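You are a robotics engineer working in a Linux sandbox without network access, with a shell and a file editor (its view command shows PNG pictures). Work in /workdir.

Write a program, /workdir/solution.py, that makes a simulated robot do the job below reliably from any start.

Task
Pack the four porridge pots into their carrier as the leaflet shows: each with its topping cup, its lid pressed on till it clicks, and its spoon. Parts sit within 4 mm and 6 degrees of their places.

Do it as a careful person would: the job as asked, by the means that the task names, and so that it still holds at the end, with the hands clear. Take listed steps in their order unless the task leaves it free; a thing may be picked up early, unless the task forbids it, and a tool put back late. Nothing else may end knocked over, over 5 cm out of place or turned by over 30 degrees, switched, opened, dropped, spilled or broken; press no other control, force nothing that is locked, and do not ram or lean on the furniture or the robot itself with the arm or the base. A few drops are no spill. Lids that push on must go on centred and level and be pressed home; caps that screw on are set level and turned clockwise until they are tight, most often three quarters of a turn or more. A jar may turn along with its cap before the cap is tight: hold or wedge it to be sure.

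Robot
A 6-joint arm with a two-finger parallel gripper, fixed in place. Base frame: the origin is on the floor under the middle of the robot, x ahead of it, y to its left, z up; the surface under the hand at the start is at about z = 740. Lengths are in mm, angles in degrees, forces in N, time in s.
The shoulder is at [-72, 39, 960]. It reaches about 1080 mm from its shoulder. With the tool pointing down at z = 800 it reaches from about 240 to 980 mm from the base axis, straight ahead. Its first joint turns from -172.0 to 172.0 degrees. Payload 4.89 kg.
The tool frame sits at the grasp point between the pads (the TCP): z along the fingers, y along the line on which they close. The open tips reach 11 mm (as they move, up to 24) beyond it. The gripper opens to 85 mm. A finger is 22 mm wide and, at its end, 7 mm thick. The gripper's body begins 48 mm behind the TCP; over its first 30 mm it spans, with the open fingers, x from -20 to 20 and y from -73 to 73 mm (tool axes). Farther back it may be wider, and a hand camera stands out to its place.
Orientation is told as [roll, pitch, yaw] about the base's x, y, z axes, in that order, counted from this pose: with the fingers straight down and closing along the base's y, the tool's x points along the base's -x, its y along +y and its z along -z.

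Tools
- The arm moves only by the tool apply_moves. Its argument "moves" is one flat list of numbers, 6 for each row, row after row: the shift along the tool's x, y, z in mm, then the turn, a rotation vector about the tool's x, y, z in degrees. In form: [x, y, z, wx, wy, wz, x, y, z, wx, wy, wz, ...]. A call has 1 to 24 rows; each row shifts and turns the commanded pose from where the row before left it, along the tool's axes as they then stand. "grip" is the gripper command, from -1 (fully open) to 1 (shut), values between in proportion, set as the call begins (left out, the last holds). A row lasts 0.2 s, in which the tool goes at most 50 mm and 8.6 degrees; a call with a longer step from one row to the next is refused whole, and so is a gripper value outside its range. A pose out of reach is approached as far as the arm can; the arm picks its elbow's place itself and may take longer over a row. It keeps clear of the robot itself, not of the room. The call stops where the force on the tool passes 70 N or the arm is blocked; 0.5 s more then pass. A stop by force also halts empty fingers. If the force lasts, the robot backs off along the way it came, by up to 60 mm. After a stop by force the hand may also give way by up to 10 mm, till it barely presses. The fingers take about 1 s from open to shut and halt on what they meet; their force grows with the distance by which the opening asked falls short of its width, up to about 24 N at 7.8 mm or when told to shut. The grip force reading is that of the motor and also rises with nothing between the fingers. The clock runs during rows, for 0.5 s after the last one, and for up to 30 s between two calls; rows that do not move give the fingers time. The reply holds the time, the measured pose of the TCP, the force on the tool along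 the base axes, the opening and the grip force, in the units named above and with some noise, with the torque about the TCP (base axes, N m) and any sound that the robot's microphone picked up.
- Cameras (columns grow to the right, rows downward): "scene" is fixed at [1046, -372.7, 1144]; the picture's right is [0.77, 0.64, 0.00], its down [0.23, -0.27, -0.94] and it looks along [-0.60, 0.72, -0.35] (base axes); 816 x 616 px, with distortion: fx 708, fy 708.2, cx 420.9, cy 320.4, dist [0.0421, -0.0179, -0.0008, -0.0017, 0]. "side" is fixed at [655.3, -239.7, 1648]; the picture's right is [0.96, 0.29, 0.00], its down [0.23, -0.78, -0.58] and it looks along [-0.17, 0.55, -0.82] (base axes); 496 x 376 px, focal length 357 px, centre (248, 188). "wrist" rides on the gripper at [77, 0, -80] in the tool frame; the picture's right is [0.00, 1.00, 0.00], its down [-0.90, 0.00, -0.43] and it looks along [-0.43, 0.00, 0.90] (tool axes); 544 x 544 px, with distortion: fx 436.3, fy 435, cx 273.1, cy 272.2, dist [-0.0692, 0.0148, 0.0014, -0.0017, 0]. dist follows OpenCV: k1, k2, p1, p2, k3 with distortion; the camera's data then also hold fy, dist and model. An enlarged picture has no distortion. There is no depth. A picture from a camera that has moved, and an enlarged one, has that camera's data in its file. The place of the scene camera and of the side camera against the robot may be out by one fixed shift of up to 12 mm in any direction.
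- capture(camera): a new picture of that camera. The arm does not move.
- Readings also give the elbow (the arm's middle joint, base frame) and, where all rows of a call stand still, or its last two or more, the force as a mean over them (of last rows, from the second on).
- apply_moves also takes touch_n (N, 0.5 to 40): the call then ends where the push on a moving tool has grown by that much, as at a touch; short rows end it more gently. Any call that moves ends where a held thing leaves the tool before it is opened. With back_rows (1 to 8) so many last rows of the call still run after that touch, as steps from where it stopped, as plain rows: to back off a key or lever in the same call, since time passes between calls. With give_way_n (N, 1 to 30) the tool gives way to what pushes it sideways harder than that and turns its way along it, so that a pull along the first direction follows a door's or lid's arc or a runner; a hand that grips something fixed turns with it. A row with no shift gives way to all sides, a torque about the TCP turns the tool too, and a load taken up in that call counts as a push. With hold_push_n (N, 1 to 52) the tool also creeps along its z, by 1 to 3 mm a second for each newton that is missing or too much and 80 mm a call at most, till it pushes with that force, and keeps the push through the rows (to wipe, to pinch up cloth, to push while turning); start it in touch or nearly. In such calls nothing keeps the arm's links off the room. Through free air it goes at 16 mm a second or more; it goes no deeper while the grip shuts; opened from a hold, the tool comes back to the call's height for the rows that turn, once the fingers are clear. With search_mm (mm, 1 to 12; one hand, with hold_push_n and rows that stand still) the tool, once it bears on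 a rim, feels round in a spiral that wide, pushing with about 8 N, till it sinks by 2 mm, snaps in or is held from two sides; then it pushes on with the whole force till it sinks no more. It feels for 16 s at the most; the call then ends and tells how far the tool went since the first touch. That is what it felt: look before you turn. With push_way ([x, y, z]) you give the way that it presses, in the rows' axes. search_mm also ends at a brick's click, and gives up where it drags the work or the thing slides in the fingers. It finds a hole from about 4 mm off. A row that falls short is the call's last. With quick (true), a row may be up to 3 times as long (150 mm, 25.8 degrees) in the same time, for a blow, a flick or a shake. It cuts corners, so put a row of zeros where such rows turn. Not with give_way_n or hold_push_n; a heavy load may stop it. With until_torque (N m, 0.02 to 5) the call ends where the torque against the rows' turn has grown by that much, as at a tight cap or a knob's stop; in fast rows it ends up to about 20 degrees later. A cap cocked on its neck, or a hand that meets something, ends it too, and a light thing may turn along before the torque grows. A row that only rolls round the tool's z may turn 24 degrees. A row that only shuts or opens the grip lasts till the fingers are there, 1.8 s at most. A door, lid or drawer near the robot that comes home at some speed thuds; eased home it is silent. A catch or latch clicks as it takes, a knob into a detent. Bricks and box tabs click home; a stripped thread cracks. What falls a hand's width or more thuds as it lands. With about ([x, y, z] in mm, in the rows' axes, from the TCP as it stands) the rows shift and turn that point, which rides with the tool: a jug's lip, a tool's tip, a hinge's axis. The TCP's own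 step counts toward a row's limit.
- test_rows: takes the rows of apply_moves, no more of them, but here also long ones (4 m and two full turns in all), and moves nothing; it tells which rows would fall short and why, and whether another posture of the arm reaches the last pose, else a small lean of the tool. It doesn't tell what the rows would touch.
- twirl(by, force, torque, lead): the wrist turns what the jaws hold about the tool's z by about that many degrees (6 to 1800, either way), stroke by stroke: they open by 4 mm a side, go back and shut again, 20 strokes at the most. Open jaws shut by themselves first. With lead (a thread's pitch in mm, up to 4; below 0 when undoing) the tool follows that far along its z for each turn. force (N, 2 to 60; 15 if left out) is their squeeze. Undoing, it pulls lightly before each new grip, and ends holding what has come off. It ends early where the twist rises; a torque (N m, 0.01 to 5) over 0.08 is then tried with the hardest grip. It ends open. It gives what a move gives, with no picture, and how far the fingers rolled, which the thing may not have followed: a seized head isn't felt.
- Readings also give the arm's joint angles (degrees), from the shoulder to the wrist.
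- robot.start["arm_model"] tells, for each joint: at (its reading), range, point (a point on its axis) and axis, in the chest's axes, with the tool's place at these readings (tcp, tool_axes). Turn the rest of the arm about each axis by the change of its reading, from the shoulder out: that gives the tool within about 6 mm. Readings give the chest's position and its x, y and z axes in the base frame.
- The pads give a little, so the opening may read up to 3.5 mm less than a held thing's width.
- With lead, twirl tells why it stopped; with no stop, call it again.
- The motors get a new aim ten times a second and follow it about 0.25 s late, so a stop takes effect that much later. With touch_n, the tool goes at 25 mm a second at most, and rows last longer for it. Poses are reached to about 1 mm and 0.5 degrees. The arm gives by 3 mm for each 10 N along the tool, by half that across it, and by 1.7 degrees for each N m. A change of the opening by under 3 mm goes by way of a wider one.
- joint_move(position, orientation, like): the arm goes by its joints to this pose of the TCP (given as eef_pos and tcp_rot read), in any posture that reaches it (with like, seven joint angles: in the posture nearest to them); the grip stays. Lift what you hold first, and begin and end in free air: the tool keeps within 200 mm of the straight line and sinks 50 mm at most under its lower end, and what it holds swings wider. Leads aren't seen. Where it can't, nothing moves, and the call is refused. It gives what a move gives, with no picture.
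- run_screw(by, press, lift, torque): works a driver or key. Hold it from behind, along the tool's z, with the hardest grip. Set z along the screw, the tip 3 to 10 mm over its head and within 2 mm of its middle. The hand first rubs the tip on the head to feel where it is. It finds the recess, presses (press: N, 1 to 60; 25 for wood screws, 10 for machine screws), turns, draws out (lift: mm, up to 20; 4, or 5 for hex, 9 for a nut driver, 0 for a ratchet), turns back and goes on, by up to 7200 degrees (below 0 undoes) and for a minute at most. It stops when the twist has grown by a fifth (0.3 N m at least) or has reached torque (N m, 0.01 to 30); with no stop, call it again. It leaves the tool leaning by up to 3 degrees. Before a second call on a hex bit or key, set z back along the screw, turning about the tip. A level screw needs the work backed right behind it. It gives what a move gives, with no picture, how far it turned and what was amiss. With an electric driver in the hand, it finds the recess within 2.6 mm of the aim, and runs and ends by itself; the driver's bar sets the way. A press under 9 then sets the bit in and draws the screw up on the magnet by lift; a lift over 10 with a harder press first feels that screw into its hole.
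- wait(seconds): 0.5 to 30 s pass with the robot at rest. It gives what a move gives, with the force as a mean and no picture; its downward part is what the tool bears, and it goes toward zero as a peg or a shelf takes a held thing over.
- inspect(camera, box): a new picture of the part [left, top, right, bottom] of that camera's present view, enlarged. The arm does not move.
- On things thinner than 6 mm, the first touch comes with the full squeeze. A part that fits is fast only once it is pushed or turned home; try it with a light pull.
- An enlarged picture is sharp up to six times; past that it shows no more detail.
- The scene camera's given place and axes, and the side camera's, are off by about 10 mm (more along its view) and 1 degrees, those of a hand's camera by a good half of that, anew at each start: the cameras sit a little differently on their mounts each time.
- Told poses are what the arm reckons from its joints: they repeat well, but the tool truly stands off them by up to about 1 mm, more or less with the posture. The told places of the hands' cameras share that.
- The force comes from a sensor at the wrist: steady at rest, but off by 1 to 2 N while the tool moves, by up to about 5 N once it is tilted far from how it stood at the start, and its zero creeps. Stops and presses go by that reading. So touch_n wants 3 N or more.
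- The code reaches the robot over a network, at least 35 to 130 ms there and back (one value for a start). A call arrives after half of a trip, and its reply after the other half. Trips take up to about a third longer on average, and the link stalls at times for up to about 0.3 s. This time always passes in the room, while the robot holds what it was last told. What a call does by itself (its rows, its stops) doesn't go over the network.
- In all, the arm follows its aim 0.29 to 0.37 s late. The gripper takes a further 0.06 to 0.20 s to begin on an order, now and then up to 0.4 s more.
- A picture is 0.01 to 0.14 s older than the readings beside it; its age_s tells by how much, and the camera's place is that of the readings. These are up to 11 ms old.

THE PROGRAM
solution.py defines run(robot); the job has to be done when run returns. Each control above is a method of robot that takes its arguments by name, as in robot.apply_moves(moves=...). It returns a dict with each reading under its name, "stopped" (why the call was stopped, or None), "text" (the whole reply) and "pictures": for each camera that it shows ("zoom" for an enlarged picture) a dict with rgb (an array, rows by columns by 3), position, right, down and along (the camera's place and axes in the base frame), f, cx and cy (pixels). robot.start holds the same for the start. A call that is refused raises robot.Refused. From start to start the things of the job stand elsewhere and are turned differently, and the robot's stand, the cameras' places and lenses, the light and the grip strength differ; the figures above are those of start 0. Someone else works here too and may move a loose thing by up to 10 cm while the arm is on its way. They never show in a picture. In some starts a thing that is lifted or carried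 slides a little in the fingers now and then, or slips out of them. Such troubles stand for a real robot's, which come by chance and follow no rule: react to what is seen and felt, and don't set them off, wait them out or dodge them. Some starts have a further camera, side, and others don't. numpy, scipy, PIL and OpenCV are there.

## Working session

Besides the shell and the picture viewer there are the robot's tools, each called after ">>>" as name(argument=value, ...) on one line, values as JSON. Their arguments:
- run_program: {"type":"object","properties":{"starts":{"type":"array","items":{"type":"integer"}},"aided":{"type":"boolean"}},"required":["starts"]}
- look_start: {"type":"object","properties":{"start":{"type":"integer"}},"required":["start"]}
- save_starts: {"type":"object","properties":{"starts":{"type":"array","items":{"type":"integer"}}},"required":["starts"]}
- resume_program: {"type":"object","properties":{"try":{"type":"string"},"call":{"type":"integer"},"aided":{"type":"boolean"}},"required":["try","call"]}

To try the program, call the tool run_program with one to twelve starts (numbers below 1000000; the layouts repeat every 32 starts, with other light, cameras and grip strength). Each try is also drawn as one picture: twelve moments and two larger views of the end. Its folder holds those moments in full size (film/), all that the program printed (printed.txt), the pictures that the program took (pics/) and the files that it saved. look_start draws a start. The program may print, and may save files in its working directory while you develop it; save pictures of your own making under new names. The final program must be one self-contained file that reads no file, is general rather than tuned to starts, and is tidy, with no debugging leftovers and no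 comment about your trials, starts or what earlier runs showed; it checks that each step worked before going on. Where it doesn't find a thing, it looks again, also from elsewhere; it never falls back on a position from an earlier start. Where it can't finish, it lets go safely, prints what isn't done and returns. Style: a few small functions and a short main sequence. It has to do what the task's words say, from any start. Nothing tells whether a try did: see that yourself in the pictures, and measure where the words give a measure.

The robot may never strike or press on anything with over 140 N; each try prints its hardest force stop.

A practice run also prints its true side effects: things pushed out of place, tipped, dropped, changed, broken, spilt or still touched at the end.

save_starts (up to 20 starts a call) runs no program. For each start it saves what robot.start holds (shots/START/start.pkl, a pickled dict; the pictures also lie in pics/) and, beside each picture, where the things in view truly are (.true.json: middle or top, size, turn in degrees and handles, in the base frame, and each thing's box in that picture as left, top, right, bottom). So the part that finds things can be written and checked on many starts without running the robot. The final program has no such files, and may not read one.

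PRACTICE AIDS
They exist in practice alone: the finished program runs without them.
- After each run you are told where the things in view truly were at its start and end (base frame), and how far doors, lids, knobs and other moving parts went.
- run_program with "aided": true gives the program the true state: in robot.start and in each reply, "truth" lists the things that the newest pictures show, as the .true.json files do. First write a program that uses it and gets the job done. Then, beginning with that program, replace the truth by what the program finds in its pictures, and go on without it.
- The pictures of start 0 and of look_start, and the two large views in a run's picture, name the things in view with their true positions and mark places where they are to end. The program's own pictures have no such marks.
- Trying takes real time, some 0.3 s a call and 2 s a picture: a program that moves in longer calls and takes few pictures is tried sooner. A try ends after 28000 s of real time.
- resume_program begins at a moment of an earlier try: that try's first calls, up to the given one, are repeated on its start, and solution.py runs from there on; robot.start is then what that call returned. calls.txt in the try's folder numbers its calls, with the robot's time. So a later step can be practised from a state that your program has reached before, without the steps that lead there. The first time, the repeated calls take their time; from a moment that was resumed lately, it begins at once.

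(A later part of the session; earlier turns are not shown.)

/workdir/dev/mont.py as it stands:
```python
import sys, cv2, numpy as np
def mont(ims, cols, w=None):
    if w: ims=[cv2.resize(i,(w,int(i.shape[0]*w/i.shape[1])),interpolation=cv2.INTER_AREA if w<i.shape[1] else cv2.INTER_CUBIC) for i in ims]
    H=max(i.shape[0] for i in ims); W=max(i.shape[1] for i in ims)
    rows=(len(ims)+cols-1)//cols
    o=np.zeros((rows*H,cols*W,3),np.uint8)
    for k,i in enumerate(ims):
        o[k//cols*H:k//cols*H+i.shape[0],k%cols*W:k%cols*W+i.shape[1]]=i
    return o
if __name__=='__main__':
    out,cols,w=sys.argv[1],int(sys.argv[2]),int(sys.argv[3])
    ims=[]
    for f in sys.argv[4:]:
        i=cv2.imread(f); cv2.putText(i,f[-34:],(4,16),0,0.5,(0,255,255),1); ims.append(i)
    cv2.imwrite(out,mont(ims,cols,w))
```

```bash
cd /workdir && cat src/d_run.py
```

```text
# ---------------------------------------------------------------- the arm

class Setback(Exception):
    """A step didn't work out; the part is to be tried afresh."""


class Arm:
    def __init__(self, robot):
        self.robot, self.reply, self.heard = robot, robot.start, ""
        self.lens = Lens(white_balance([robot.start["pictures"]["scene"]["rgb"]]))
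        self.load = self.grip = self.held_width = None

    @property
    def hand(self):
        pose = shift(self.reply["eef_pos"])
        pose[:3, :3] = Rotation.from_euler("xyz", self.reply["tcp_rot"], degrees=True).as_matrix()
        return pose @ DOWN

    @property
    def opening(self):
        return self.reply["width"]

    def order(self, control, **arguments):
        try:
            self.reply = control(**arguments)
        except self.robot.Refused as refusal:
            raise Setback(f"the robot refused: {refusal}") from refusal
        self.heard += self.reply["text"].partition("heard:")[2].partition("\n")[0]

    def follow(self, poses, **options):
        """Go through the tool poses, taking the held part along; tells whether nothing stopped the arm."""
        rows = np.array([step_between(a, b) for a, b in zip([self.hand, *poses], [*poses, poses[-1]])])
        rows[abs(rows) < 1e-6] = 0
        for first in range(0, len(rows), 24):
            self.order(self.robot.apply_moves, moves=rows[first:first + 24].ravel().tolist(), **options)
            if self.reply["stopped"]:
                break
        stopped = self.reply["stopped"]
        if self.load:
            self.load.pose = self.hand @ self.grip
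            if stopped or self.held_width - self.opening > 3:
                self.check_load()
        return not stopped

    def check_load(self):
        """Let the fingers settle, and see from their opening whether they hold the part as before."""
        self.order(self.robot.wait, seconds=1.0)
        part, shrunk, self.held_width = self.load, self.held_width - self.opening, self.opening
        if self.opening < 2:
            self.load = None
            raise Setback(f"the {part} slipped out of the fingers")
        if shrunk > 3:
            raise Setback(f"the {part} turned in the fingers")

    def glide(self, goal, step=20.0, **options):
        """Go straight to a nearby pose."""
        start = self.hand
        way, rotvec = np.split(step_between(start, goal), 2)
        count = int(max(np.linalg.norm(way) / step, np.linalg.norm(rotvec) / 3)) + 1
        return self.follow([start @ shift(way * t) @ turn(rotvec * t) for t in np.arange(1, count + 1) / count], **options)

    def back_off(self):
        self.glide(self.hand @ shift(Z * -APPROACH), 12)

    def open_to(self, opening):
        self.order(self.robot.apply_moves, moves=[0.0] * 6, grip=grip_for(opening))

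    def hold(self, part):
        self.load, self.grip, self.held_width = part, inverse(self.hand) @ part.pose, self.opening

    def hand_for(self, pose, above=0.0):
        """The tool's pose that brings the held part so far above a pose."""
        return shift(Z * above) @ pose @ inverse(self.grip)

    def release(self):
        self.load = None
        self.open_to(min(self.opening + (7 if self.opening < 20 else 11), 85))
        self.back_off()

    def look(self):
        return View(self.robot.capture(camera="wrist")["pictures"]["wrist"], self.lens, self.hand, self.opening)


def grip_for(opening):
    return float(np.clip(1 - 2 * opening / 85, -1, 1))


def looking_at(place, yaw, distance):
    """The downward tool pose from which the camera has the place in the middle of its picture."""
    return shift(place) @ turn(Z * yaw) @ DOWN @ shift(-np.array([77, 0, -80]) - distance * np.array([-0.43, 0, 0.9]))


def around_base(azimuth, radius):
    return shift(BASE * (1, 1, 0)) @ turn(Z * azimuth) @ shift([radius, 0, 1070]) @ DOWN


# ---------------------------------------------------------------- what is where

ABOVE_ALL = 880.0
WIDE = (14, 10, 6, 4, 3, 2)
SEEN = 0.3


@dataclass
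class Place:
    """Where a part can be put: the thing that takes it (None for the table or a tray), the part's pose
    in that thing's frame, how deep it goes in, the things to steer by, and from how high both show well."""
    host: Thing
    offset: np.ndarray
    depth: float
    landmarks: tuple = ()
    headroom: float = 25

    @property
    def pose(self):
        return self.host.pose @ self.offset if self.host else self.offset


class Scene:
    """Knows the things on the table, and moves the arm among them to look at them."""

    def __init__(self, arm):
        self.arm, self.carrier, self.fixtures, self.ground = arm, Thing(CARRIER), [], level_ground(ABOVE_ALL)
        self.pots, self.lids, self.spoons = ([Thing(shape, day[0]) for day in DAYS] for shape in (POT, LID, SPOON))
        self.cups = [Thing(PLAIN_CUP if day[1] in ("banana", "chocolate") else CUP, day[1]) for day in DAYS]
        self.parts = self.pots + self.cups + self.lids + self.spoons
        self.packed, self.views = [], {part: [] for part in self.parts}
        self.fan_offsets, self.origin = cycle([(0, 0), (10, 70), (-10, 30)]), None
        self.doubts = {part: np.zeros(len(grasps(part.shape))) for part in self.parts}

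    def others(self, *excluded):
        things = (self.carrier, *self.fixtures, *self.parts)
        return [thing for thing in things if thing.pose is not None and thing not in excluded]

    def beneath(self, part):
        """The parts that have to be packed before this one."""
        index = self.parts.index(part)
        return self.parts[index % 4:index:4]

    def seat(self, part):
        day, landmarks = self.parts.index(part) % 4, (self.carrier, *self.beneath(part))
        if part.shape is POT:
            return Place(self.carrier, shift(HOLES[day] - Z * 20), 20, landmarks)
        if part.shape is SPOON:
            return Place(self.carrier, shift(SLOTS[day] - Z * 24), 24, landmarks[::3], 65)
        return Place(self.pots[day], shift(Z * (78 if part.shape is LID else 67)), 18, landmarks)

    def in_seat(self, part, within=4.5):
        """Whether the part is where and how it belongs, as far as pictures can tell."""
        seat = part.at(self.seat(part).pose)
        facing = isinstance(part.shape, Round) or angle(part.pose[:3, 1], seat.pose[:3, 1]) < 20
        return facing and part.tilt < 8 and np.linalg.norm(part.middle - seat.middle) < within

    def travel(self, goal, opening=None):
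        """Go to a tool pose by a free way."""
        arm, obstacles = self.arm, Obstacles(self.ground, self.others(self.arm.load))
        points, load = hand_points(round(arm.opening), opening or round(arm.opening)), None
        if arm.load:
            load = apply(arm.grip, arm.load.shape.hull)
            points = np.vstack([points, np.c_[load, np.zeros(len(load))]])
        poses = route(arm.hand, goal, obstacles, points, load)
        if poses is None:
            raise Setback("there is no free way")
        arm.follow(poses, **({"grip": grip_for(opening)} if opening else {}))
        if np.linalg.norm((arm.hand - goal)[:3, 3]) > 15:
            raise Setback("the arm was stopped on its way")

    def views_from(self, hands):
        """Views from these tool poses, each raised as far as it takes to keep clear."""
        views, headroom = [], Obstacles(self.ground, self.others()).headroom(np.array(hands), hand_points(85), ROOMY)
        for hand, room in zip(hands, headroom):
            with suppress(Setback):
                self.travel(shift(Z * max(18 - room, 0)) @ hand, 85)
                views.append(self.arm.look())
        return views

    def views_of(self, place, distance, turns=(-110, 0, 110)):
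        """Views from several sides of a place, or of the nearest spot that is easy to reach."""
        out = (place - BASE) * (1, 1, 0)
        aim = place - out + unit(out) * np.clip(np.linalg.norm(out), 430, 790)
        return self.views_from([looking_at(aim, heading(out) + by, distance) for by in turns])

    def fan(self):
        """Views of the whole table, each time from other spots."""
        middle, (aside, out) = heading(self.carrier.middle - BASE), next(self.fan_offsets)
        stations = [(by, 440) for by in (-40, -20, 0, 20, 40)] + [(by, 660) for by in (34, 17, 0, -17, -34)]
        side = 1 if heading(self.arm.hand[:3, 3] - BASE) < middle else -1
        return self.views_from([around_base(middle + aside + side * by, radius + out) for by, radius in stations])

    def first_views(self):
        """Views of the carrier that calibrate the camera. The scene camera tells roughly where to look."""
        scene = View(self.arm.robot.start["pictures"]["scene"], Lens(self.arm.lens.tint))
        spots = np.vstack([scene.blobs(colour, TRAY_TOP + 20, 600, 12000) for colour in ("yellow", "green")]) - BASE
        azimuths = [heading(spot) for spot in spots if 350 < np.hypot(*spot[:2]) < 1100] or [heading(self.arm.hand[:3, 3])]
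        views = []
        for by, radius in product((0, -20, 20, -40, 40), (560, 440, 680)):
            views += self.views_from([around_base((min(azimuths) + max(azimuths)) / 2 + by, radius)])
            self.carrier.pose = sight_carrier(views[-1]) if views else None
            for turns in ((0, -85, 85), (-45, 45)) if self.carrier.pose is not None else ():
                views += self.views_of(self.carrier.middle, 320, turns)
                if calibrate(self.carrier, views) > 0.75:
                    return views
        raise Setback("the carrier wasn't found")

    def survey(self):
        """Find the carrier, the leaflet, the walls, the parts and the trays."""
        views = self.first_views() + self.fan()
        self.arm.lens.tint = white_balance([view.rgb for view in views])
        for view in views:
            view.masks.clear()
        fit(self.carrier, views, LEVEL, (4, 3, 2, 2), calibrate=True)
        leaflet = find_marked(LEAFLET, LEAFLET.marks, [day[0] for day in DAYS], views, least=0.5)
        self.fixtures += [Thing(LEAFLET, None, leaflet)] if leaflet is not None else []
        doubtful = [part for part in self.parts if not self.spot(part, views)]
        if doubtful:
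            views += self.fan()
            for part in doubtful:
                self.spot(part, views)
        self.ground = map_ground(views)
        self.fixtures += find_trays(self.spoons, views, self.others())

    def note(self, part, views):
        """Keep the views in which a part was just measured, and correct what its outline leaves in doubt."""
        self.views[part] = views
        settle(part, views[0])
        if part.shape is LID and wrong_way_up(part, views, self.others(part)):
            part.pose = part.pose @ shift(Z * LID.height) @ turn(X * 180)

    def spot(self, part, views):
        """Find the part in the views; tells whether its pose is beyond doubt."""
        part.pose, sure = find_part(part, views, self.others(part))
        if part.pose is not None:
            self.note(part, best_views(part.middle, views)[:3])
        return sure

    def search(self, part):
        """Look for a part around where it last was, then all over the table."""
        last, part.pose = part.at(part.pose), None
        views = [] if last.pose is None else self.views_of(np.r_[last.middle[:2], TRAY_TOP + 30], 330)
        if not self.spot(part, views):
            self.spot(part, views + self.fan())
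        if part.pose is None:
            raise Setback(f"the {part} wasn't found")

    def examine(self, part):
        """Look at the part from where the hand is; tells how far off it was thought to be.
        From so near it also shows which way a standing spoon faces."""
        view, others, best, least = self.arm.look(), self.others(part), None, SEEN
        for by in (0, 180) if part.shape is SPOON and part.tilt < 60 else (0,):
            found = part.at(part.pose @ turn(Z * by))
            fit(found, [view, *self.views[part]], freedom(part), WIDE, others)
            support = fit(found.at(found.pose), [view], (1, 1, 1, 1, 1, 1), (4, 3), others)
            if support > least:
                best, least = found, support + 0.03
        if best is None:
            return np.inf
        before, part.pose = part.hull, best.pose
        self.note(part, [view, *self.views[part]][:4])
        return np.linalg.norm(part.hull - before, axis=1).max()

    def move(self, thing, pose):
        """Note a new pose; what is packed goes along with the carrier."""
        for part in self.packed if thing is self.carrier else ():
            part.pose = pose @ inverse(thing.pose) @ part.pose
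        thing.pose = pose

    def search_carrier(self):
        """Make sure of the carrier: where it last was, else by its slots."""
        riders, views = [part.at(inverse(self.carrier.pose) @ part.pose) for part in self.packed], []
        for by in (0, -80, 80):
            views += self.views_of(self.carrier.middle, 360, (by,))
            found = self.carrier.at(self.carrier.pose)
            if fit(found, views, LEVEL, WIDE, self.others(self.carrier)) < 0.55:
                loose = self.others(self.carrier, *self.packed)
                found.pose = find_marked(CARRIER, SLOTS, ["slot"] * 4, views, LEVEL, riders, loose, 0.5)
            if found.pose is not None:
                return self.move(self.carrier, found.pose)
        raise Setback("the carrier wasn't found")

    def sight_place(self, place, view):
        """Measure the place's landmarks anew; tells whether it is about where it was."""
        seen = not place.landmarks
        for thing in place.landmarks:
            found = thing.at(thing.pose)
            if fit(found, [view], (3, 3, 0.01, 0.01, 0.01, 2), WIDE[1:], self.others(thing)) > SEEN + 0.05:
                seen = True
                self.move(thing, found.pose)
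        return seen

    def sight_load(self, view):
        """Measure how the part sits in the fingers: it can slide along the pads and turn between them,
        and a spoon that has slid down to their tips can swing aside."""
        part, across, tips = self.arm.load, abs(self.arm.grip[1, :3]), self.arm.hand @ shift(Z * tip_length(0))
        spread, fits = np.r_[2.5 - 1.8 * across, 0.8 + 3 * across], []
        for swing, slide in product((0, -8, 8, -16, 16) if part.shape is SPOON else (0,), (0, 7, 14, 21)):
            guess = part.at(tips @ turn(X * swing) @ inverse(tips) @ shift(Z * -slide) @ part.pose)
            support = fit(guess, [view], spread * (2 if swing else 1), WIDE, self.others(part))
            fits.append((support - 0.06 * bool(swing or slide), guess.pose))
        part.pose = max(fits, key=lambda pair: pair[0])[1]
        self.arm.hold(part)

    def check_seat(self, part):
        """Measure a part that was put into its seat, from where the hand is or else from all round."""
        view, part.pose = self.arm.look(), self.seat(part).pose
        if not self.sight_place(self.seat(part), view):
            raise Setback(f"the place for the {part} isn't where it was")
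        if fit(part, [view], (2, 2, 1, 3, 3, 2), WIDE[1:], self.others(part)) < SEEN or not self.in_seat(part):
            self.search(part)


# ---------------------------------------------------------------- handling

def parking_places(scene, part, obstacles):
    """Places where the part can be put down to be gripped anew."""
    places = []
    for spot in parking_spots(obstacles, part.middle):
        ways = flat_spoon(8) if part.shape is SPOON else tipped([0, 180], 1) + tipped([88], 8)
        places += [Place(None, rested(part.at(turn(Z * heading(spot - BASE)) @ way), spot), 6) for way in ways]
    for holder in scene.fixtures if part.shape is SPOON else ():
        vacant = all(np.linalg.norm(other.middle - holder.middle) > 60 for other in scene.others(part, *scene.fixtures))
        if holder.shape is HOLDER and vacant:
            places += [Place(holder, turn(Z * by), 20, (holder,)) for by in (0, 180)]
    return places


def plan(scene, part):
    """The next step toward the part's seat: the grasp, the part's spin for it and the place to bring it to; or None."""
    obstacles, current, places = Obstacles(scene.ground, scene.others(part)), scene.arm.hand, [scene.seat(part)]
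    (takes,), (take_spins,) = grasp_costs(part.shape, [part.pose], obstacles, current)
    around_seat = Obstacles(scene.ground, scene.others(part, *scene.beneath(part)))
    puts, spins = grasp_costs(part.shape, [places[0].pose], around_seat, current, packing=True)
    if np.isinf(takes + puts).all() and np.isfinite(takes).any():
        places += parking_places(scene, part, obstacles)
        parked = grasp_costs(part.shape, [place.pose for place in places], obstacles, current)
        puts, spins = np.vstack([puts, parked[0][1:]]), np.vstack([spins, parked[1][1:]])
    step = next_step(takes + scene.doubts[part], puts)
    if step is None:
        return None
    where, how = step
    scene.doubts[part][how] += 15
    return grasps(part.shape)[how], take_spins[how], replace(places[where], offset=places[where].offset @ spins[where, how])


def drag_clear(scene, part):
    """Drag a spoon that leaves no room for the fingers, by pressing on it with their shut tips."""
    arm, obstacles = scene.arm, Obstacles(scene.ground, scene.others(part))
    drag = best_drag(part, obstacles, arm.hand) if part.shape is SPOON and not part.standing_spoon else None
    if drag is None:
        raise Setback(f"the {part} can't be reached")
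    hand, way = drag
    scene.travel(hand @ shift(Z * -APPROACH), 1)
    if arm.glide(shift(Z * 6) @ hand, 5, touch_n=5):
        arm.glide(shift(Z * -4) @ hand, 1, touch_n=3)
        arm.glide(shift(way) @ arm.hand, 4, hold_push_n=4, push_way=(-arm.hand[2, :3]).tolist())
    arm.back_off()


def approach(scene, part):
    """Bring the open hand before the part, with the part seen where it is thought to be; tells the grasp and the place."""
    for _ in range(5):
        step, error = plan(scene, part), np.inf
        if step is None:
            drag_clear(scene, part)
        else:
            grasp, spin, place = step
            part.pose = part.pose @ spin
            scene.travel(part.pose @ grasp.tool @ shift(Z * -APPROACH), grasp.opening)
            error = scene.examine(part)
            if error < 5:
                return grasp, place
        if error == np.inf:
            scene.search(part)
    raise Setback(f"the {part} wasn't got at")


def take(scene, part, grasp):
    """Close the fingers on the part and lift it."""
    arm = scene.arm
    if not arm.glide(part.pose @ grasp.tool, 5, touch_n=5) or scene.examine(part) > 4:
        arm.back_off()
        raise Setback(f"the {part} wasn't between the fingers")
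    if np.linalg.norm((part.pose @ grasp.tool - arm.hand)[:3, 3]) > 1:
        arm.glide(part.pose @ grasp.tool, 2, touch_n=5)
    if grasp.feel is not None:
        arm.glide(part.pose @ shift(grasp.feel) @ grasp.tool, 1, touch_n=3)
    arm.open_to(0)
    if abs(arm.opening - grasp.width) > 3:
        arm.release()
        raise Setback(f"the grip on the {part} failed")
    off_centre = (inverse(arm.hand) @ part.pose @ grasp.tool)[1, 3]
    part.pose, scene.views[part] = shift(-off_centre * arm.hand[:3, 1]) @ part.pose, []
    scene.origin = Place(None, part.pose, 20)
    arm.hold(part)
    arm.glide(shift(Z * 35) @ arm.hand, 10)


def hover(scene, place):
    """Bring the held part over the place and measure both."""
    arm = scene.arm
    scene.travel(arm.hand_for(place.pose, place.depth + place.headroom))
    view = arm.look()
    scene.sight_load(view)
    if not scene.sight_place(place, view):
        raise Setback(f"the place for the {arm.load} isn't where it was")


def lower(arm, place, aside):
    """Lower the held part into the place; tells whether it went in."""
    goal = place.pose @ shift(aside)
    arm.glide(arm.hand_for(goal, place.depth + 12), 5, touch_n=5)
    arm.glide(arm.hand_for(goal, place.depth + 3), 2, touch_n=5)
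    arm.glide(arm.hand_for(goal, -4), 1.5, touch_n=7 if place.host else 4)
    return place.host is None or (arm.load.pose - goal)[2, 3] < 4


def put(scene, place):
    """Put the held part into the place, trying a little to each side if it meets the rim."""
    sides = (Y, -Y, 2 * Y, -2 * Y, 3 * Y, -3 * Y) if scene.arm.load.shape is SPOON else (X, -X, Y, -Y)
    for side in (0 * X, 0 * X, *sides):
        hover(scene, place)
        if lower(scene.arm, place, 1.4 * side):
            return scene.arm.release()
    raise Setback(f"the {scene.arm.load} didn't go in")


def let_go(scene):
    """Put a held part back where it was taken from, or failing that down where the hand is."""
    arm = scene.arm
    with suppress(Setback):
        if arm.load:
            put(scene, scene.origin)
    with suppress(Setback):
        if arm.load:
            arm.glide(shift(Z * (TABLE - arm.load.hull[:, 2].min())) @ arm.hand, 5, touch_n=4)
    if arm.load:
        arm.release()


def press_home(scene, lid):
    """Press a lid with the shut fingertips unless it has clicked already; tells whether it then has."""
    arm = scene.arm
    if "snap" not in arm.heard:
        top = shift(apply(lid.pose, Z * (LID.height + tip_length(0)))) @ turn(Z * heading(-arm.hand[:3, 0])) @ DOWN
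        scene.travel(shift(Z * 25) @ top, 1)
        arm.glide(shift(Z * -14) @ top, 1.5, touch_n=25)
        arm.back_off()
    return "snap" in arm.heard


def straighten(scene, spoon, grasp):
    """A spoon may rock over against the wall of its slot; a pinch on the top of its bowl stands it upright."""
    for _ in range(3):
        if scene.in_seat(spoon, 6) and not scene.in_seat(spoon, 1.6):
            pinch = shift(Z * 24) @ scene.seat(spoon).pose @ grasp.tool
            scene.travel(pinch @ shift(Z * -40), 22)
            scene.arm.glide(pinch, 4, touch_n=4)
            scene.arm.open_to(0)
            scene.arm.release()
            scene.check_seat(spoon)


def pack(scene, part):
    """Bring a part to its seat, with new grips on the way where it lies badly."""
    if part.pose is None:
        raise Setback(f"the {part} wasn't found")
    for _ in range(6):
        if scene.in_seat(part):
            if part.shape is not LID or press_home(scene, part):
                return scene.packed.append(part)
            scene.search(part)
        grasp, place = approach(scene, part)
        take(scene, part, grasp)
        put(scene, place)
        if place.host is not scene.seat(part).host:
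            scene.search(part)
            continue
        scene.check_seat(part)
        if part.shape is SPOON:
            straighten(scene, part, grasp)
    raise Setback(f"the {part} didn't get to its place")


def attempt(scene, part):
    """Try a few times to pack a part, looking anew for it and for the carrier after each setback."""
    scene.arm.heard = ""
    for _ in range(4):
        try:
            return pack(scene, part)
        except Setback as setback:
            print(f"Setback: {setback}.")
        let_go(scene)
        with suppress(Setback):
            scene.search(part)
        with suppress(Setback):
            scene.search_carrier()


def pack_step(scene, parts):
    """One step of the leaflet: the upright parts first, and in a second round those that were left over."""
    for part in sorted(parts, key=lambda part: part.pose is None or part.tilt > 30) * 2:
        if part not in scene.packed and all(earlier in scene.packed for earlier in scene.beneath(part)):
            attempt(scene, part)


def run(robot):
    scene = Scene(Arm(robot))
    try:
        scene.survey()
        for parts in (scene.pots, scene.cups, scene.lids, scene.spoons):
            pack_step(scene, parts)
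        scene.arm.glide(shift(Z * 80) @ scene.arm.hand)
    except Setback as setback:
        print(f"Setback: {setback}.")
    for part in scene.parts:
        if part not in scene.packed:
            print(f"Not done: the {part} isn't packed.")
```

```bash
cd /workdir && cat src/c_plan.py
```

```text
# ---------------------------------------------------------------- reach and room

BASE = np.array([60.0, 0.0, 960.0])
DOWN = turn(Y * 180)
CELL, SPAN = 2.0, 1300.0
MARGINS = np.array([0, 2, 4, 8, 14, 22, 34, 48, 62, 76])
ROOMY = 14
BOWS = [0 * X] + [apply(turn(Z * yaw), X * size) for size, yaw in product((50, 110, 190), range(0, 360, 45))]


def posture(hands):
    """For tool poses: the first and last joints' angles, the arm's stretch, and the middles of the wrist's housings."""
    x, y, z, tcp = np.moveaxis(hands[..., :3, :], -1, 0)
    outer = tcp - 242 * z
    east, north = (outer - BASE)[..., 0], (outer - BASE)[..., 1]
    swing = np.arctan2(north, east) - np.arcsin(np.minimum(134 / np.hypot(east, north), 1))
    across = np.stack([-np.sin(swing), np.cos(swing), 0 * swing], -1)
    link = unit(np.cross(z, across))
    inner = outer - 100 * link
    roll = np.degrees(np.arctan2((link * y).sum(-1), -(link * x).sum(-1)))
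    stretch = np.linalg.norm(inner - 134 * across - BASE, axis=-1)
    return np.degrees(swing), roll, stretch, np.stack([outer, inner, inner - 65 * across, inner - 130 * across], -2)


def reachable(hands, limit=808):
    """Within the joints' ranges, and not so high and near on the left that the arm would meet the robot's body."""
    swing, roll, stretch, housings = posture(hands)
    x, y, z = np.moveaxis(housings[..., 0, :] - BASE, -1, 0)
    return (abs(roll) < 168) & (stretch < limit) & (np.hypot(x, y) > np.where(swing > 30, 245 + z / 2, 280))


@cache
def hand_points(*openings):
    """Points that fill the hand at these openings, each with its radius, in the tool frame."""
    def filled(low, high, step, radius):
        axes = [np.linspace(a, b, int(abs(b - a) / step) + 2) for a, b in zip(low, high)]
        return [(*point, radius) for point in product(*axes)]
    points = [(0, 0, z, 46) for z in (-120, -160, -200)]
    for low, high in (((-16, -69, -75), (16, 69, -52)), ((66, -14, -121), (98, 14, -80)), ((-54, -13, -116), (-34, 13, -70))):
        points += filled(low, high, 20, 8)
    for opening in openings:
        for low, high in finger_boxes(opening):
            points += filled(low, high, 15, 0)
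    return np.array(points)


def balls(hands, points):
    """The middles and radii of balls that fill the hand and the wrist, for each tool pose."""
    middles = points[:, :3] @ hands[:, :3, :3].transpose(0, 2, 1) + hands[:, None, :3, 3]
    return np.concatenate([middles, posture(hands)[3]], 1), np.r_[points[:, 3], [60] * 4]


def cells(points):
    return ((points[..., :2] + SPAN) / CELL).round().astype(np.int32).clip(0, int(2 * SPAN / CELL) - 1)


def level_ground(height):
    return np.full((int(2 * SPAN / CELL),) * 2, height, np.int16)


def paint(heights, points, height):
    outline = cv2.convexHull(cells(points))
    x, y, w, h = cv2.boundingRect(outline)
    inside = cv2.fillConvexPoly(np.zeros((h, w), np.uint8), outline - (x, y), 1) > 0
    window = heights[y:y + h, x:x + w]
    window[inside] = np.maximum(window[inside], round(height))


def map_ground(views):
    """Heights of the bare room: the table, and walls beyond all the wood that was seen."""
    ticks = np.arange(-SPAN, SPAN, 8.0)
    spots = np.stack([*np.meshgrid(ticks, ticks), np.full((len(ticks),) * 2, TABLE)], -1)
    wood = [ellipse(BASE, X * 300, Y * 300, 12)[:, :3]]
    for view in views:
        patch = cv2.erode((view.mask("wood") > 127).astype(np.uint8), np.ones((7, 7)))
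        _, labels, stats, _ = cv2.connectedComponentsWithStats(patch)
        wide = np.r_[0, stats[1:, cv2.CC_STAT_AREA] > 8000].astype(np.float32)[labels]
        wood.append(spots[view.sees(spots) & (view.pixel_size(spots) > 0.2) & (sample(wide, view.project(spots)) > 0.9)])
    return cv2.fillConvexPoly(level_ground(3000), cv2.convexHull(cells(np.vstack(wood))), TABLE)


class Obstacles:
    """The highest thing within each of the margins around every spot of the table."""

    def __init__(self, ground, things):
        self.things, heights = things, ground.copy()
        for thing in things:
            hull = thing.hull
            for level in np.arange(hull[:, 2].max(), hull[:, 2].min(), -6):
                paint(heights, hull[hull[:, 2] > level - 7], level)
        layers = [heights]
        for k in range(1, int(MARGINS[-1] / CELL) + 1):
            heights = cv2.dilate(heights, cv2.getStructuringElement(cv2.MORPH_CROSS if k % 2 else cv2.MORPH_RECT, (3, 3)))
            if k * CELL in MARGINS:
                layers.append(heights)
        self.layers = np.stack(layers, -1)

    def under(self, points, layer=slice(None)):
        column, row = np.moveaxis(cells(points), -1, 0)
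        return self.layers[row, column, layer]

    def astray(self, points):
        """How far the points lie outside the area between the things, beyond which the table may end."""
        area = cv2.convexHull(np.array([thing.middle[:2] for thing in self.things if thing.shape is not LEAFLET], np.float32))
        return np.array([max(-cv2.pointPolygonTest(area, tuple(point[:2]), True), 0) for point in points])

    def clearance(self, hands, points):
        """For each tool pose, how far the hand keeps sideways from all that reaches up to it."""
        middles, radii = balls(hands, points)
        free = ((middles[..., 2] - radii - 1)[..., None] > self.under(middles)).sum(-1)
        return np.minimum((np.r_[-1, MARGINS][free] - radii).min(-1), ROOMY)

    def headroom(self, hands, points, room):
        """For each tool pose, how far the hand could sink before it came level with anything within this room."""
        middles, radii = balls(hands, points)
        return (middles[..., 2] - radii - self.under(middles, np.searchsorted(MARGINS, radii + room))).min(-1)


def sweep(start, goal):
    """Closely spaced tool poses from start to goal. The hand turns the way its last joint allows,
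    and its lean changes evenly, so that what it holds stays upright."""
    def split(hand):
        x, y, z, w = Rotation.from_matrix((hand @ DOWN)[:3, :3]).as_quat()
        yaw, (swing, roll) = np.degrees(2 * np.arctan2(z, w)), posture(hand)[:2]
        lean = Rotation.from_matrix((turn(Z * -yaw) @ hand @ DOWN)[:3, :3]).as_rotvec(degrees=True)
        return np.r_[hand[:3, 3], lean, yaw + 360 * round((swing - roll - yaw) / 360)]
    return np.array([shift(s[:3]) @ turn(Z * s[6]) @ turn(s[3:6]) @ DOWN for s in np.linspace(split(start), split(goal), 120)])


def thinned(poses):
    """Of closely spaced poses, as few as keep each step within a row's length."""
    kept = [poses[0]]
    for before, pose in zip(poses, poses[1:]):
        step = step_between(kept[-1], pose)
        if np.linalg.norm(step[:3]) > 40 or np.linalg.norm(step[3:]) > 7.5:
            kept.append(before)
    return [*kept[1:], poses[-1]]


def route(start, goal, obstacles, points, load=None):
    """A short, roomy way as a list of tool poses; None if there is no free one. A load, given by its
    points in the tool frame, is carried as low as things allow and kept away from the table's edge."""
    straight, best, least = sweep(start, goal), None, np.inf
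    bulge = 1 - np.linspace(-1, 1, len(straight)) ** 2
    lowest = straight[:, 2, 3] if load is None else TABLE + 22 - (straight[:, 2, :3] @ load.T).min(1)
    for room, bow in product((ROOMY, 8, 2), BOWS):
        hands = straight.copy()
        hands[:, :3, 3] += np.outer(bulge, bow)
        heights = np.maximum(hands[:, 2, 3] - obstacles.headroom(hands, points, room) + 18, lowest)
        heights[[0, -1]] = np.maximum(heights[[0, -1]], (start[2, 3], goal[2, 3]))
        gone = np.linalg.norm(np.diff(hands[:, :2, 3], axis=0, prepend=hands[:1, :2, 3]), axis=1).cumsum()
        hands[:, 2, 3] = (heights - np.maximum(abs(gone[:, None] - gone) - 20, 0)).max(1)
        way = np.vstack([start[:3, 3], hands[:, :3, 3], goal[:3, 3]])
        hazard = 0 if load is None else ((way[:, 2] - lowest.mean()) / 35) ** 2 + (obstacles.astray(way) / 15) ** 2
        lengths = np.linalg.norm(np.gradient(way, axis=0), axis=1)
        cost = (lengths * (1 + hazard)).sum() * (ROOMY / room) ** 0.5 + 20 * (ROOMY - room)
        if cost < least and reachable(hands[3:], 812).all():
            best, least = hands, cost
    return None if best is None else [*thinned(sweep(start, best[0])), *thinned(best), *thinned(sweep(best[-1], goal))]


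def parking_spots(obstacles, near):
    """Free, flat spots among the things, at an easy reach and not far from a place."""
    spots = grid(1000, 20, (0,))
    spots = spots[obstacles.astray(spots) < 10]
    heights = obstacles.under(spots)
    spots[:, 2] = heights[:, 0]
    lowest = cv2.erode(obstacles.layers[..., 0], np.ones((45, 45)))[tuple(cells(spots).T[::-1])]
    room = MARGINS[(heights <= spots[:, 2:]).sum(1) - 1] * (lowest == spots[:, 2]) * (spots[:, 2] <= TRAY_TOP)
    order = np.argsort(np.linalg.norm(spots - near, axis=1) / 20 - room + abs(np.hypot(*(spots - BASE)[:, :2].T) - 600) / 8)
    chosen = []
    for spot in spots[order][room[order] >= 48]:
        if all(np.linalg.norm(spot - other) > 80 for other in chosen):
            chosen.append(spot)
    return chosen[:7]


# ---------------------------------------------------------------- grasps

APPROACH = 80


@dataclass
class Grasp:
    """A way to hold a part: the tool's pose in the part's frame, the width held, the opening around the part,
    a cost for being less sure than others, whether the part can be packed with it, and the way that
    the fingertips feel on for the surface under a flat part."""
    tool: np.ndarray
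    width: float
    opening: float
    cost: float
    final: bool = False
    feel: np.ndarray = None


def touching(point, attitude, way):
    """The tool's pose in which the nearly shut fingertips, coming along a way, first meet the point."""
    leading = np.sign((way @ attitude[:3, :3]).round(2)) * (11, 7, 0)
    return shift(point) @ attitude @ shift(-leading - Z * tip_length(10))


@cache
def grasps(shape):
    def family(point, beyond, width, opening, leans, cost=0, spins=(0,)):
        """The fingers close on the point and reach so far beyond it, leaning from the part's axis."""
        return [Grasp(shift(point) @ turn(Z * spin) @ turn(Y * lean * side) @ DOWN @ shift(Z * (beyond - tip_length(width))),
                      width, opening, cost + min(lean, 45) / 2, lean < 40)
                for lean in leans for side in {1, -1 if lean % 180 else 1} for spin in spins]
    slight, steep = (0, 12, 24, 35), range(45, 181, 15)
    if shape is POT:
        return (family(Z * 76.5, 15, 57.3, 72, slight) + family(Z * 44, 14, 52, 72, steep[:7], 10)
                + family(Z * 44, 3, 52, 62, steep[1:6], 40))
    if shape is LID:
        return (family(Z * 12, 7, 58.3, 72, slight[:3]) + family(Z * 13, 3, 58.3, 72, slight, 15)
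                + family(Z * 8, 0, 58.3, 72, steep, 20))
    if shape is not SPOON:
        return (family(Z * 23, 3, 52, 68, slight) + family(Z * 23, 0, 52, 68, steep[:5], 20)
                + family(Z * 19, -5, 49.3, 68, steep[5:], 20))
    found = family((0, 0.9, 91), 17, 6.5, 28, slight[:3], spins=(0, 180))
    for z, lean, side, spin in product((60, 38, 14), (45, 60, 90, 120, 135), (1, -1), (90, 270)):
        attitude = turn(Z * spin) @ turn(Y * lean * side) @ DOWN
        way = Y * np.sign(attitude[1, 2])
        found.append(Grasp(touching(Z * z, attitude, way), 10, 20, 20 + abs(z - 55) / 2, feel=way * 6))
    return found


def hand_costs(stations, points, obstacles, current):
    """The costs of tool poses that are each gone through by way of some stations, the first of which is the pose itself."""
    slant = np.degrees(np.arccos(np.clip(-stations[0][:, 2, 2], -1, 1)))
    usable = (slant < 66) & np.all([reachable(hands) for hands in (*stations, shift(Z * 90) @ stations[0])], 0)
    costs = np.full(len(slant), np.inf)
    if usable.any():
        room = np.min([obstacles.clearance(hands[usable], points) for hands in stations], 0)
        _, roll, stretch, _ = posture(stations[0][usable])
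        costs[usable] = (np.where(room < 0, np.inf, 80 / (1 + np.maximum(room, 0) / 2)) + slant[usable] / 5
                         + abs(roll - posture(current)[1]) / 60 + np.maximum(abs(roll) - 140, 0) / 3
                         + np.maximum(stretch - 780, 0) / 2 + np.maximum(330 - stretch, 0) / 5)
    return costs


def grasp_costs(shape, poses, obstacles, current, packing=False):
    """For each of the shape's poses and each grasp: the least cost, and the spin of the shape that has it."""
    spins = np.array([turn(Z * spin) for spin in (range(0, 360, 10) if isinstance(shape, Round) else [0])])
    costs = np.full((len(poses), len(grasps(shape)), len(spins)), np.inf)
    for k, grasp in enumerate(grasps(shape)):
        if grasp.final or not packing:
            hands = (np.array(poses)[:, None] @ spins @ grasp.tool).reshape(-1, 4, 4)
            stations = [hands, hands @ shift(Z * -35), hands @ shift(Z * -APPROACH), shift(Z * 45) @ hands]
            points = hand_points(grasp.width, grasp.width + 8 if packing else grasp.opening)
            costs[:, k] = hand_costs(stations, points, obstacles, current).reshape(len(poses), -1) + grasp.cost / 2
    return costs.min(-1), spins[costs.argmin(-1)]


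def next_step(takes, puts):
    """Which place and grasp come next on the cheapest way to the first of the places, with new grips at up to
    three others; None if there is no such way. takes holds each grasp's cost now, puts its cost at each place."""
    onward = np.r_[0, np.full(len(puts) - 1, np.inf)][:, None]
    for _ in range(3):
        onward[1:, 0] = (puts[1:] + (puts + onward).min(0)).min(1) + 100
    totals = takes + puts + onward
    return np.unravel_index(totals.argmin(), totals.shape) if totals.min() < np.inf else None


def best_drag(spoon, obstacles, current):
    """How to drag a hemmed-in spoon to where it can be gripped: the tool's pose on it and the way; or None."""
    spine, points = apply(spoon.pose, np.outer(np.arange(6, 105, 7), Z)), hand_points(0)
    along = turn(Z * heading(spoon.pose[:3, 2]))
    hands = np.array([touching(point + Z * 2, along @ attitude @ DOWN, -Z)
                      for point, attitude in product(spine[::3], tipped((0, 20, 35), 8, range(0, 360, 90)))])
    costs = hand_costs([hands, hands @ shift(Z * -APPROACH)], points, obstacles, current)
    hands, shares = hands[np.argsort(costs)[:60]], np.linspace(0, 1, 9)
    ways = np.array([apply(along @ turn(Z * yaw), X * far) for yaw, far in product(range(0, 360, 15), (30, 60, 100))])
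    ways = ways[obstacles.astray(spoon.middle + ways) <= obstacles.astray([spoon.middle]) + 20]
    swept = spine + (ways[:, None] * shares[:, None])[:, :, None]
    ways = ways[(obstacles.under(swept, 0) < swept[..., 2] + 3).all((1, 2))]
    ends = grasp_costs(SPOON, [shift(way) @ spoon.pose for way in ways], obstacles, current)[0].min(1) if len(ways) else []
    for way in ways[np.argsort(np.minimum(ends, 200) + np.linalg.norm(ways, axis=1) * np.where(np.isinf(ends), -0.1, 0.1))]:
        stations = [*(shift(way * share) @ hands for share in shares), hands @ shift(Z * -APPROACH)]
        costs = hand_costs(stations, points, obstacles, current)
        if costs.min() < np.inf:
            return hands[costs.argmin()], way
    return None
```

View /workdir/runs/035_start124/film.png

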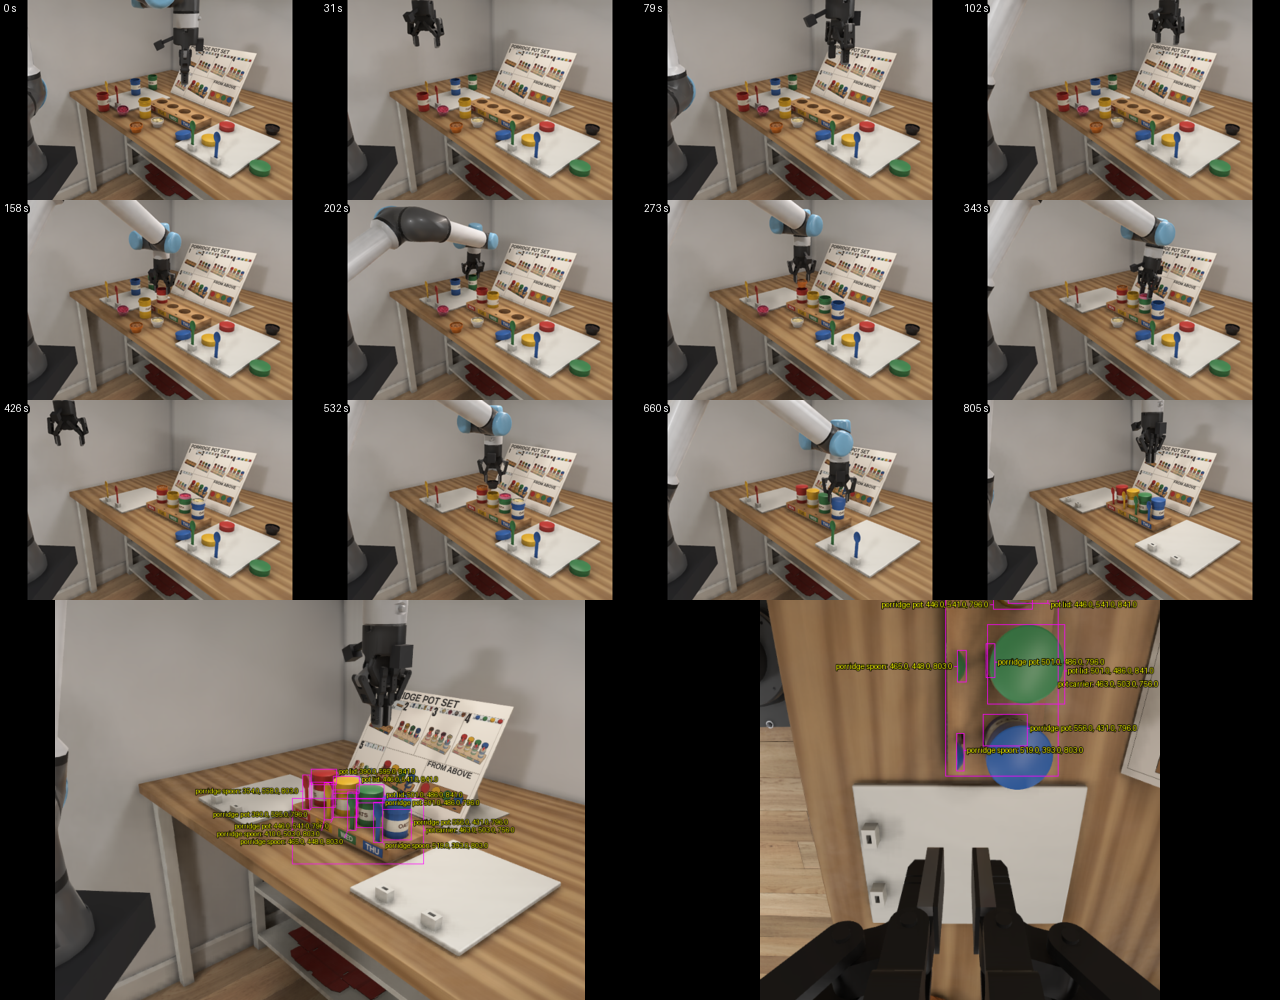

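```bash
cd /workdir && cat dev/data.py && ls runs/035_start124/pics | grep wrist.png | head -60 | tr '\n' ' ' && sed -n 1,12p runs/035_start124/calls.txt | cut -c1-200
```

```text
import pickle,glob,sys,numpy as np,cv2
sys.path.insert(0,'/workdir/dev')
from mont import mont
def load_src(*names):
    import types
    m=types.ModuleType('sol'); sys.modules['sol']=m
    exec(compile('\n'.join(open(f'/workdir/src/{n}.py').read() for n in names),'sol','exec'),m.__dict__); return m
def hand_of(S,r):
    p=S.shift(r['eef_pos']); p[:3,:3]=S.Rotation.from_euler('xyz',r['tcp_rot'],degrees=True).as_matrix()@np.diag([-1.,1,-1]); return p
def survey(S,f):
    st,out=pickle.load(open(f,'rb'))
    lens=S.Lens(S.white_balance([o['pic']['rgb'] for o in out]))
    T=list(st['truth'])
    for o in out:
        for t in o['truth']:
            if not any(u['name']==t['name'] and np.linalg.norm(np.array(u['centre'])-t['centre'])<5 for u in T): T.append(t)
    return st,T,[S.View(o['pic'],lens,hand_of(S,o['move']),o['move']['width']) for o in out]
def draw(S,view,things,k=2,box=None):
    im=cv2.resize(view.rgb[...,::-1].copy(),None,fx=k,fy=k,interpolation=cv2.INTER_CUBIC)
    im[cv2.resize(view.free,None,fx=k,fy=k)<.5]//=2
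    for t in things:
        if t.pose is None: continue
        P,N,pol=S.contour(t,view,[o for o in things if o is not t and o.pose is not None])
        if not len(P): continue
        for (u,v),p in zip(view.project(S.apply(t.pose,P)),pol):
            cv2.circle(im,(int((u+.5)*k*16-8),int((v+.5)*k*16-8)),14,(255,0,255) if p else (255,255,0),-1,cv2.LINE_AA,4)
    return im
def calibrated(S,n):
    st,T,V=survey(S,f'/workdir/runs/009_start{n}/data.pkl'); t=[t for t in T if 'carrier' in t['name']][0]
    c=S.Thing(S.CARRIER,None,S.shift([*t['centre'][:2],740])@S.turn(S.Z*t['yaw']))
    S.fit(c,V[-2:],[20,20,.01,.01,.01,5],(24,16,12,8,6,4),calibrate=True)
    S.fit(c,V,[20,20,.01,.01,.01,5],(6,4,3,2,2),calibrate=True)
    return st,T,V,c
STARTS=(32,33,34,37,39,40,41,42,43,44,47,48)
def replay(S,folder):
    """views of a dev run, each with .n (call), .truth, .things"""
    import json,os
    looks=pickle.load(open(f'{folder}/looks.pkl','rb'))
    files=[f for f in sorted(glob.glob(f'{folder}/pics/*_wrist.png'),key=lambda f:int(os.path.basename(f).split('_')[0]))][1:]
    lens=S.Lens(looks[-1]['tint']); lens.error=looks[-1]['error']
    def get(n):
        k=[l['n'] for l in looks].index(n); l=looks[k]
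        pic=json.load(open(files[k][:-3]+'json')); pic['rgb']=cv2.imread(files[k])[...,::-1].copy()
        v=S.View(pic,lens,l['hand'],l['opening']); v.n=n; v.truth=l['truth']; v.things=l['things']; return v
    return [l['n'] for l in looks],get
def thing_named(S,name,pose=None):
    c,s=name.split(); sh=getattr(S,s.upper())
    if c in('banana','chocolate'): sh=S.PLAIN_CUP
    return S.Thing(sh,None if c=='None' else c,pose)
def things_of(S,v): return [thing_named(S,n,p) for n,p in v.things]
class FakeArm:
    def __init__(s,hand): s.hand=hand; s.load=None; s.opening=85
def scene_at(S,folder,n):
    """the Scene of a dev run as it was at the last look at or before call n"""
    looks=pickle.load(open(f'{folder}/looks.pkl','rb')); l=[l for l in looks if l['n']<=n][-1]
    sc=S.Scene(FakeArm(l['hand']))
    g=cv2.imread(f'{folder}/ground.png',0)[::-1]; g=np.repeat(np.repeat(g,2,0),2,1)
    sc.ground=np.where(g>200,3000,740).astype(np.int16)
    names={str(p):p for p in sc.parts}
    for name,pose in l['things']:
        if name in names: names[name].pose=pose
        elif name=='None carrier': sc.carrier.pose=pose
        else: sc.fixtures.append(thing_named(S,name,pose))
    sc.named=names; sc.packed=[p for p in sc.parts if p.pose is not None and sc.in_seat(p)]
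    return sc
ALL=('a_vision','b_find','c_plan','d_run')
def lowerings(folder,kind):
    """(call, part name) of the looks just before a part was lowered"""
    import re
    L=open(folder+'/log.txt').read().split('\n'); out=[]
    for i,l in enumerate(L):
        m=re.match(r'(\d+)\|    fit (\w+ %s) 1 '%kind,l)
        if m and 'fit None carrier' in L[i+1] and 'fit None' not in L[i-1] and "'touch_n': 5" in L[i-1]: out.append((int(m[1]),m[2]))
    return out
000_wrist.png 002_wrist.png 005_wrist.png 007_wrist.png 011_wrist.png 014_wrist.png 016_wrist.png 018_wrist.png 021_wrist.png 023_wrist.png 026_wrist.png 028_wrist.png 031_wrist.png 033_wrist.png 036_wrist.png 039_wrist.png 041_wrist.png 044_wrist.png 046_wrist.png 049_wrist.png 051_wrist.png 054_wrist.png 056_wrist.png 059_wrist.png 061_wrist.png 064_wrist.png 066_wrist.png 072_wrist.png 081_wrist.png 083_wrist.png 086_wrist.png 090_wrist.png 099_wrist.png 101_wrist.png 103_wrist.png 109_wrist.png 117_wrist.png 119_wrist.png 122_wrist.png 127_wrist.png 135_wrist.png 138_wrist.png 140_wrist.png 144_wrist.png 152_wrist.png 155_wrist.png 157_wrist.png 161_wrist.png 164_wrist.png 166_wrist.png 168_wrist.png 170_wrist.png 173_wrist.png 178_wrist.png 186_wrist.png 188_wrist.png 190_wrist.png 196_wrist.png 203_wrist.png 206_wrist.png 1 3.1 s apply_moves
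2 3.2 s capture
3 5.9 s apply_moves
4 6.0 s capture
5 9.9 s apply_moves
6 10.0 s capture
7 15.8 s apply_moves
8 17.2 s apply_moves
9 17.2 s capture
10 23.6 s apply_moves
11 23.6 s capture
12 26.0 s apply_moves
```

```bash
cd /workdir && sed -n 345,420p src/a_vision.py
```

```text
        mask = (self.mask(colour) > 127) & ((self.free if free is None else free) > 0)
        _, _, stats, middles = cv2.connectedComponentsWithStats(mask.astype(np.uint8))
        places = self.on_plane(middles[1:], z) if len(middles) > 1 else np.zeros((0, 3))
        areas = stats[1:, cv2.CC_STAT_AREA] * self.pixel_size(places) ** 2
        return places[(areas > smallest) & (areas < largest) & (stats[1:, cv2.CC_STAT_AREA] > 5)]


# ---------------------------------------------------------------- outline fitting

RAY_STEPS = np.r_[np.arange(-90, -4, 1.6), np.arange(-4, 4, 0.4), np.arange(4, 70, 1.6)].astype(np.float32)


def hidden(points, eye, others):
    """Which of the points lie behind one of the other things."""
    rays, covered = unit(eye - points), np.zeros(len(points), bool)
    for other in others:
        radius = np.linalg.norm(other.shape.hull - other.shape.centre, axis=1).max()
        nearest = ((other.middle - points) * rays).sum(1)
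        near = (np.linalg.norm(points + rays * nearest[:, None] - other.middle, axis=1) < radius) & (nearest > -radius)
        if near.any():
            steps = np.maximum(nearest[near, None] + np.linspace(-radius, radius, 40), 2)
            path = points[near, None] + steps[..., None] * rays[near, None]
            covered[near] |= other.shape.solid(apply(inverse(other.pose), path)).any(1)
    return covered


def contour(thing, view, others=()):
    """The thing's visible edge points in its own frame, their normals across the line of sight, and their
    polarity: whether the thing's colour ends there, going along the normal."""
    eye = apply(inverse(thing.pose), view.eye)
    edges = thing.shape.edges(eye)
    edges = edges[view.sees(apply(thing.pose, edges[:, :3]))]
    if len(edges):
        edges = edges[~hidden(apply(thing.pose, edges[:, :3]), view.eye, others)]
    points, rays = edges[:, :3], unit(edges[:, :3] - eye)
    normals = unit(np.cross(edges[:, 3:], rays))
    depth, painted = [], []
    for side in (-0.45, 0.45):
        path = (points + side * normals)[:, None].astype(np.float32) + rays[:, None].astype(np.float32) * RAY_STEPS[:, None]
        material = thing.shape.material(path)
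        first = (material > 0).argmax(1)
        hit = material[np.arange(len(points)), first]
        depth.append(np.where(hit > 0, RAY_STEPS[first], np.inf))
        painted.append(hit == 1)
    seen = np.maximum(*depth) > -0.9
    normals[painted[1]] *= -1
    return points[seen], normals[seen], (painted[0] != painted[1])[seen]


def match_edges(view, colour, points, normals, polarity, reach):
    """For each point the way (in grains) along its normal to the best edge within reach, and that edge's quality.
    The thing's colour counts as going on under a sheen, up to the first edge."""
    steps = np.arange(-reach - 9, reach + 3.1, 0.5)
    uv = view.project(points[:, None] + (normals * view.grain(points)[:, None])[:, None] * steps[:, None])
    slope = np.linalg.norm(gaussian_filter1d(sample(view.tones, uv), 1.2, axis=1, order=1), axis=2)
    quality = slope / (slope + 0.015)
    if polarity.any():
        member, crossed = sample(view.mask(colour), uv) / 255.0, np.cumsum(np.clip(slope - 0.012, 0, 0.1), 1) / 0.15
        carried = np.maximum.accumulate(member * np.exp(crossed), 1) / np.exp(crossed)
        drop = np.roll(carried, 4, 1) - np.roll(carried, -5, 1)
        quality = quality * np.where(polarity[:, None], np.clip(0.15 + 1.3 * drop, 0, 1), 1)
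    peak = (slope >= np.roll(slope, 1, 1)) & (slope >= np.roll(slope, -1, 1)) & (abs(steps) <= reach)
    quality = quality * peak * (sample(view.free, uv) > 0.9)
    best = (quality * np.exp(-0.5 * (steps / reach) ** 2)).argmax(1).clip(1, len(steps) - 2)
    rows = np.arange(len(points))
    before, top, after = (slope[rows, best + k] for k in (-1, 0, 1))
    between = np.clip((before - after) / np.minimum(before - 2 * top + after, -1e-9) / 2, -0.5, 0.5)
    return steps[best] + between * 0.5, quality[rows, best]


def fit(thing, views, spread, reaches=(10, 6, 4, 2.5, 2), others=(), calibrate=False):
    """Move the thing's pose till its edges lie on those in the views; tells the share that then does.
    spread is the pose's uncertainty: shifts along and turns about its own axes. With calibrate
    the error of the camera's told place is fitted too. The last unknown is how far the colour bleeds."""
    stiffness = np.r_[spread, [10, 10, 15, 1, 1, 1] if calibrate else [], 0.6] ** -2.0
    centre, moved, support = thing.shape.centre, np.zeros(len(stiffness)), 0.0
```

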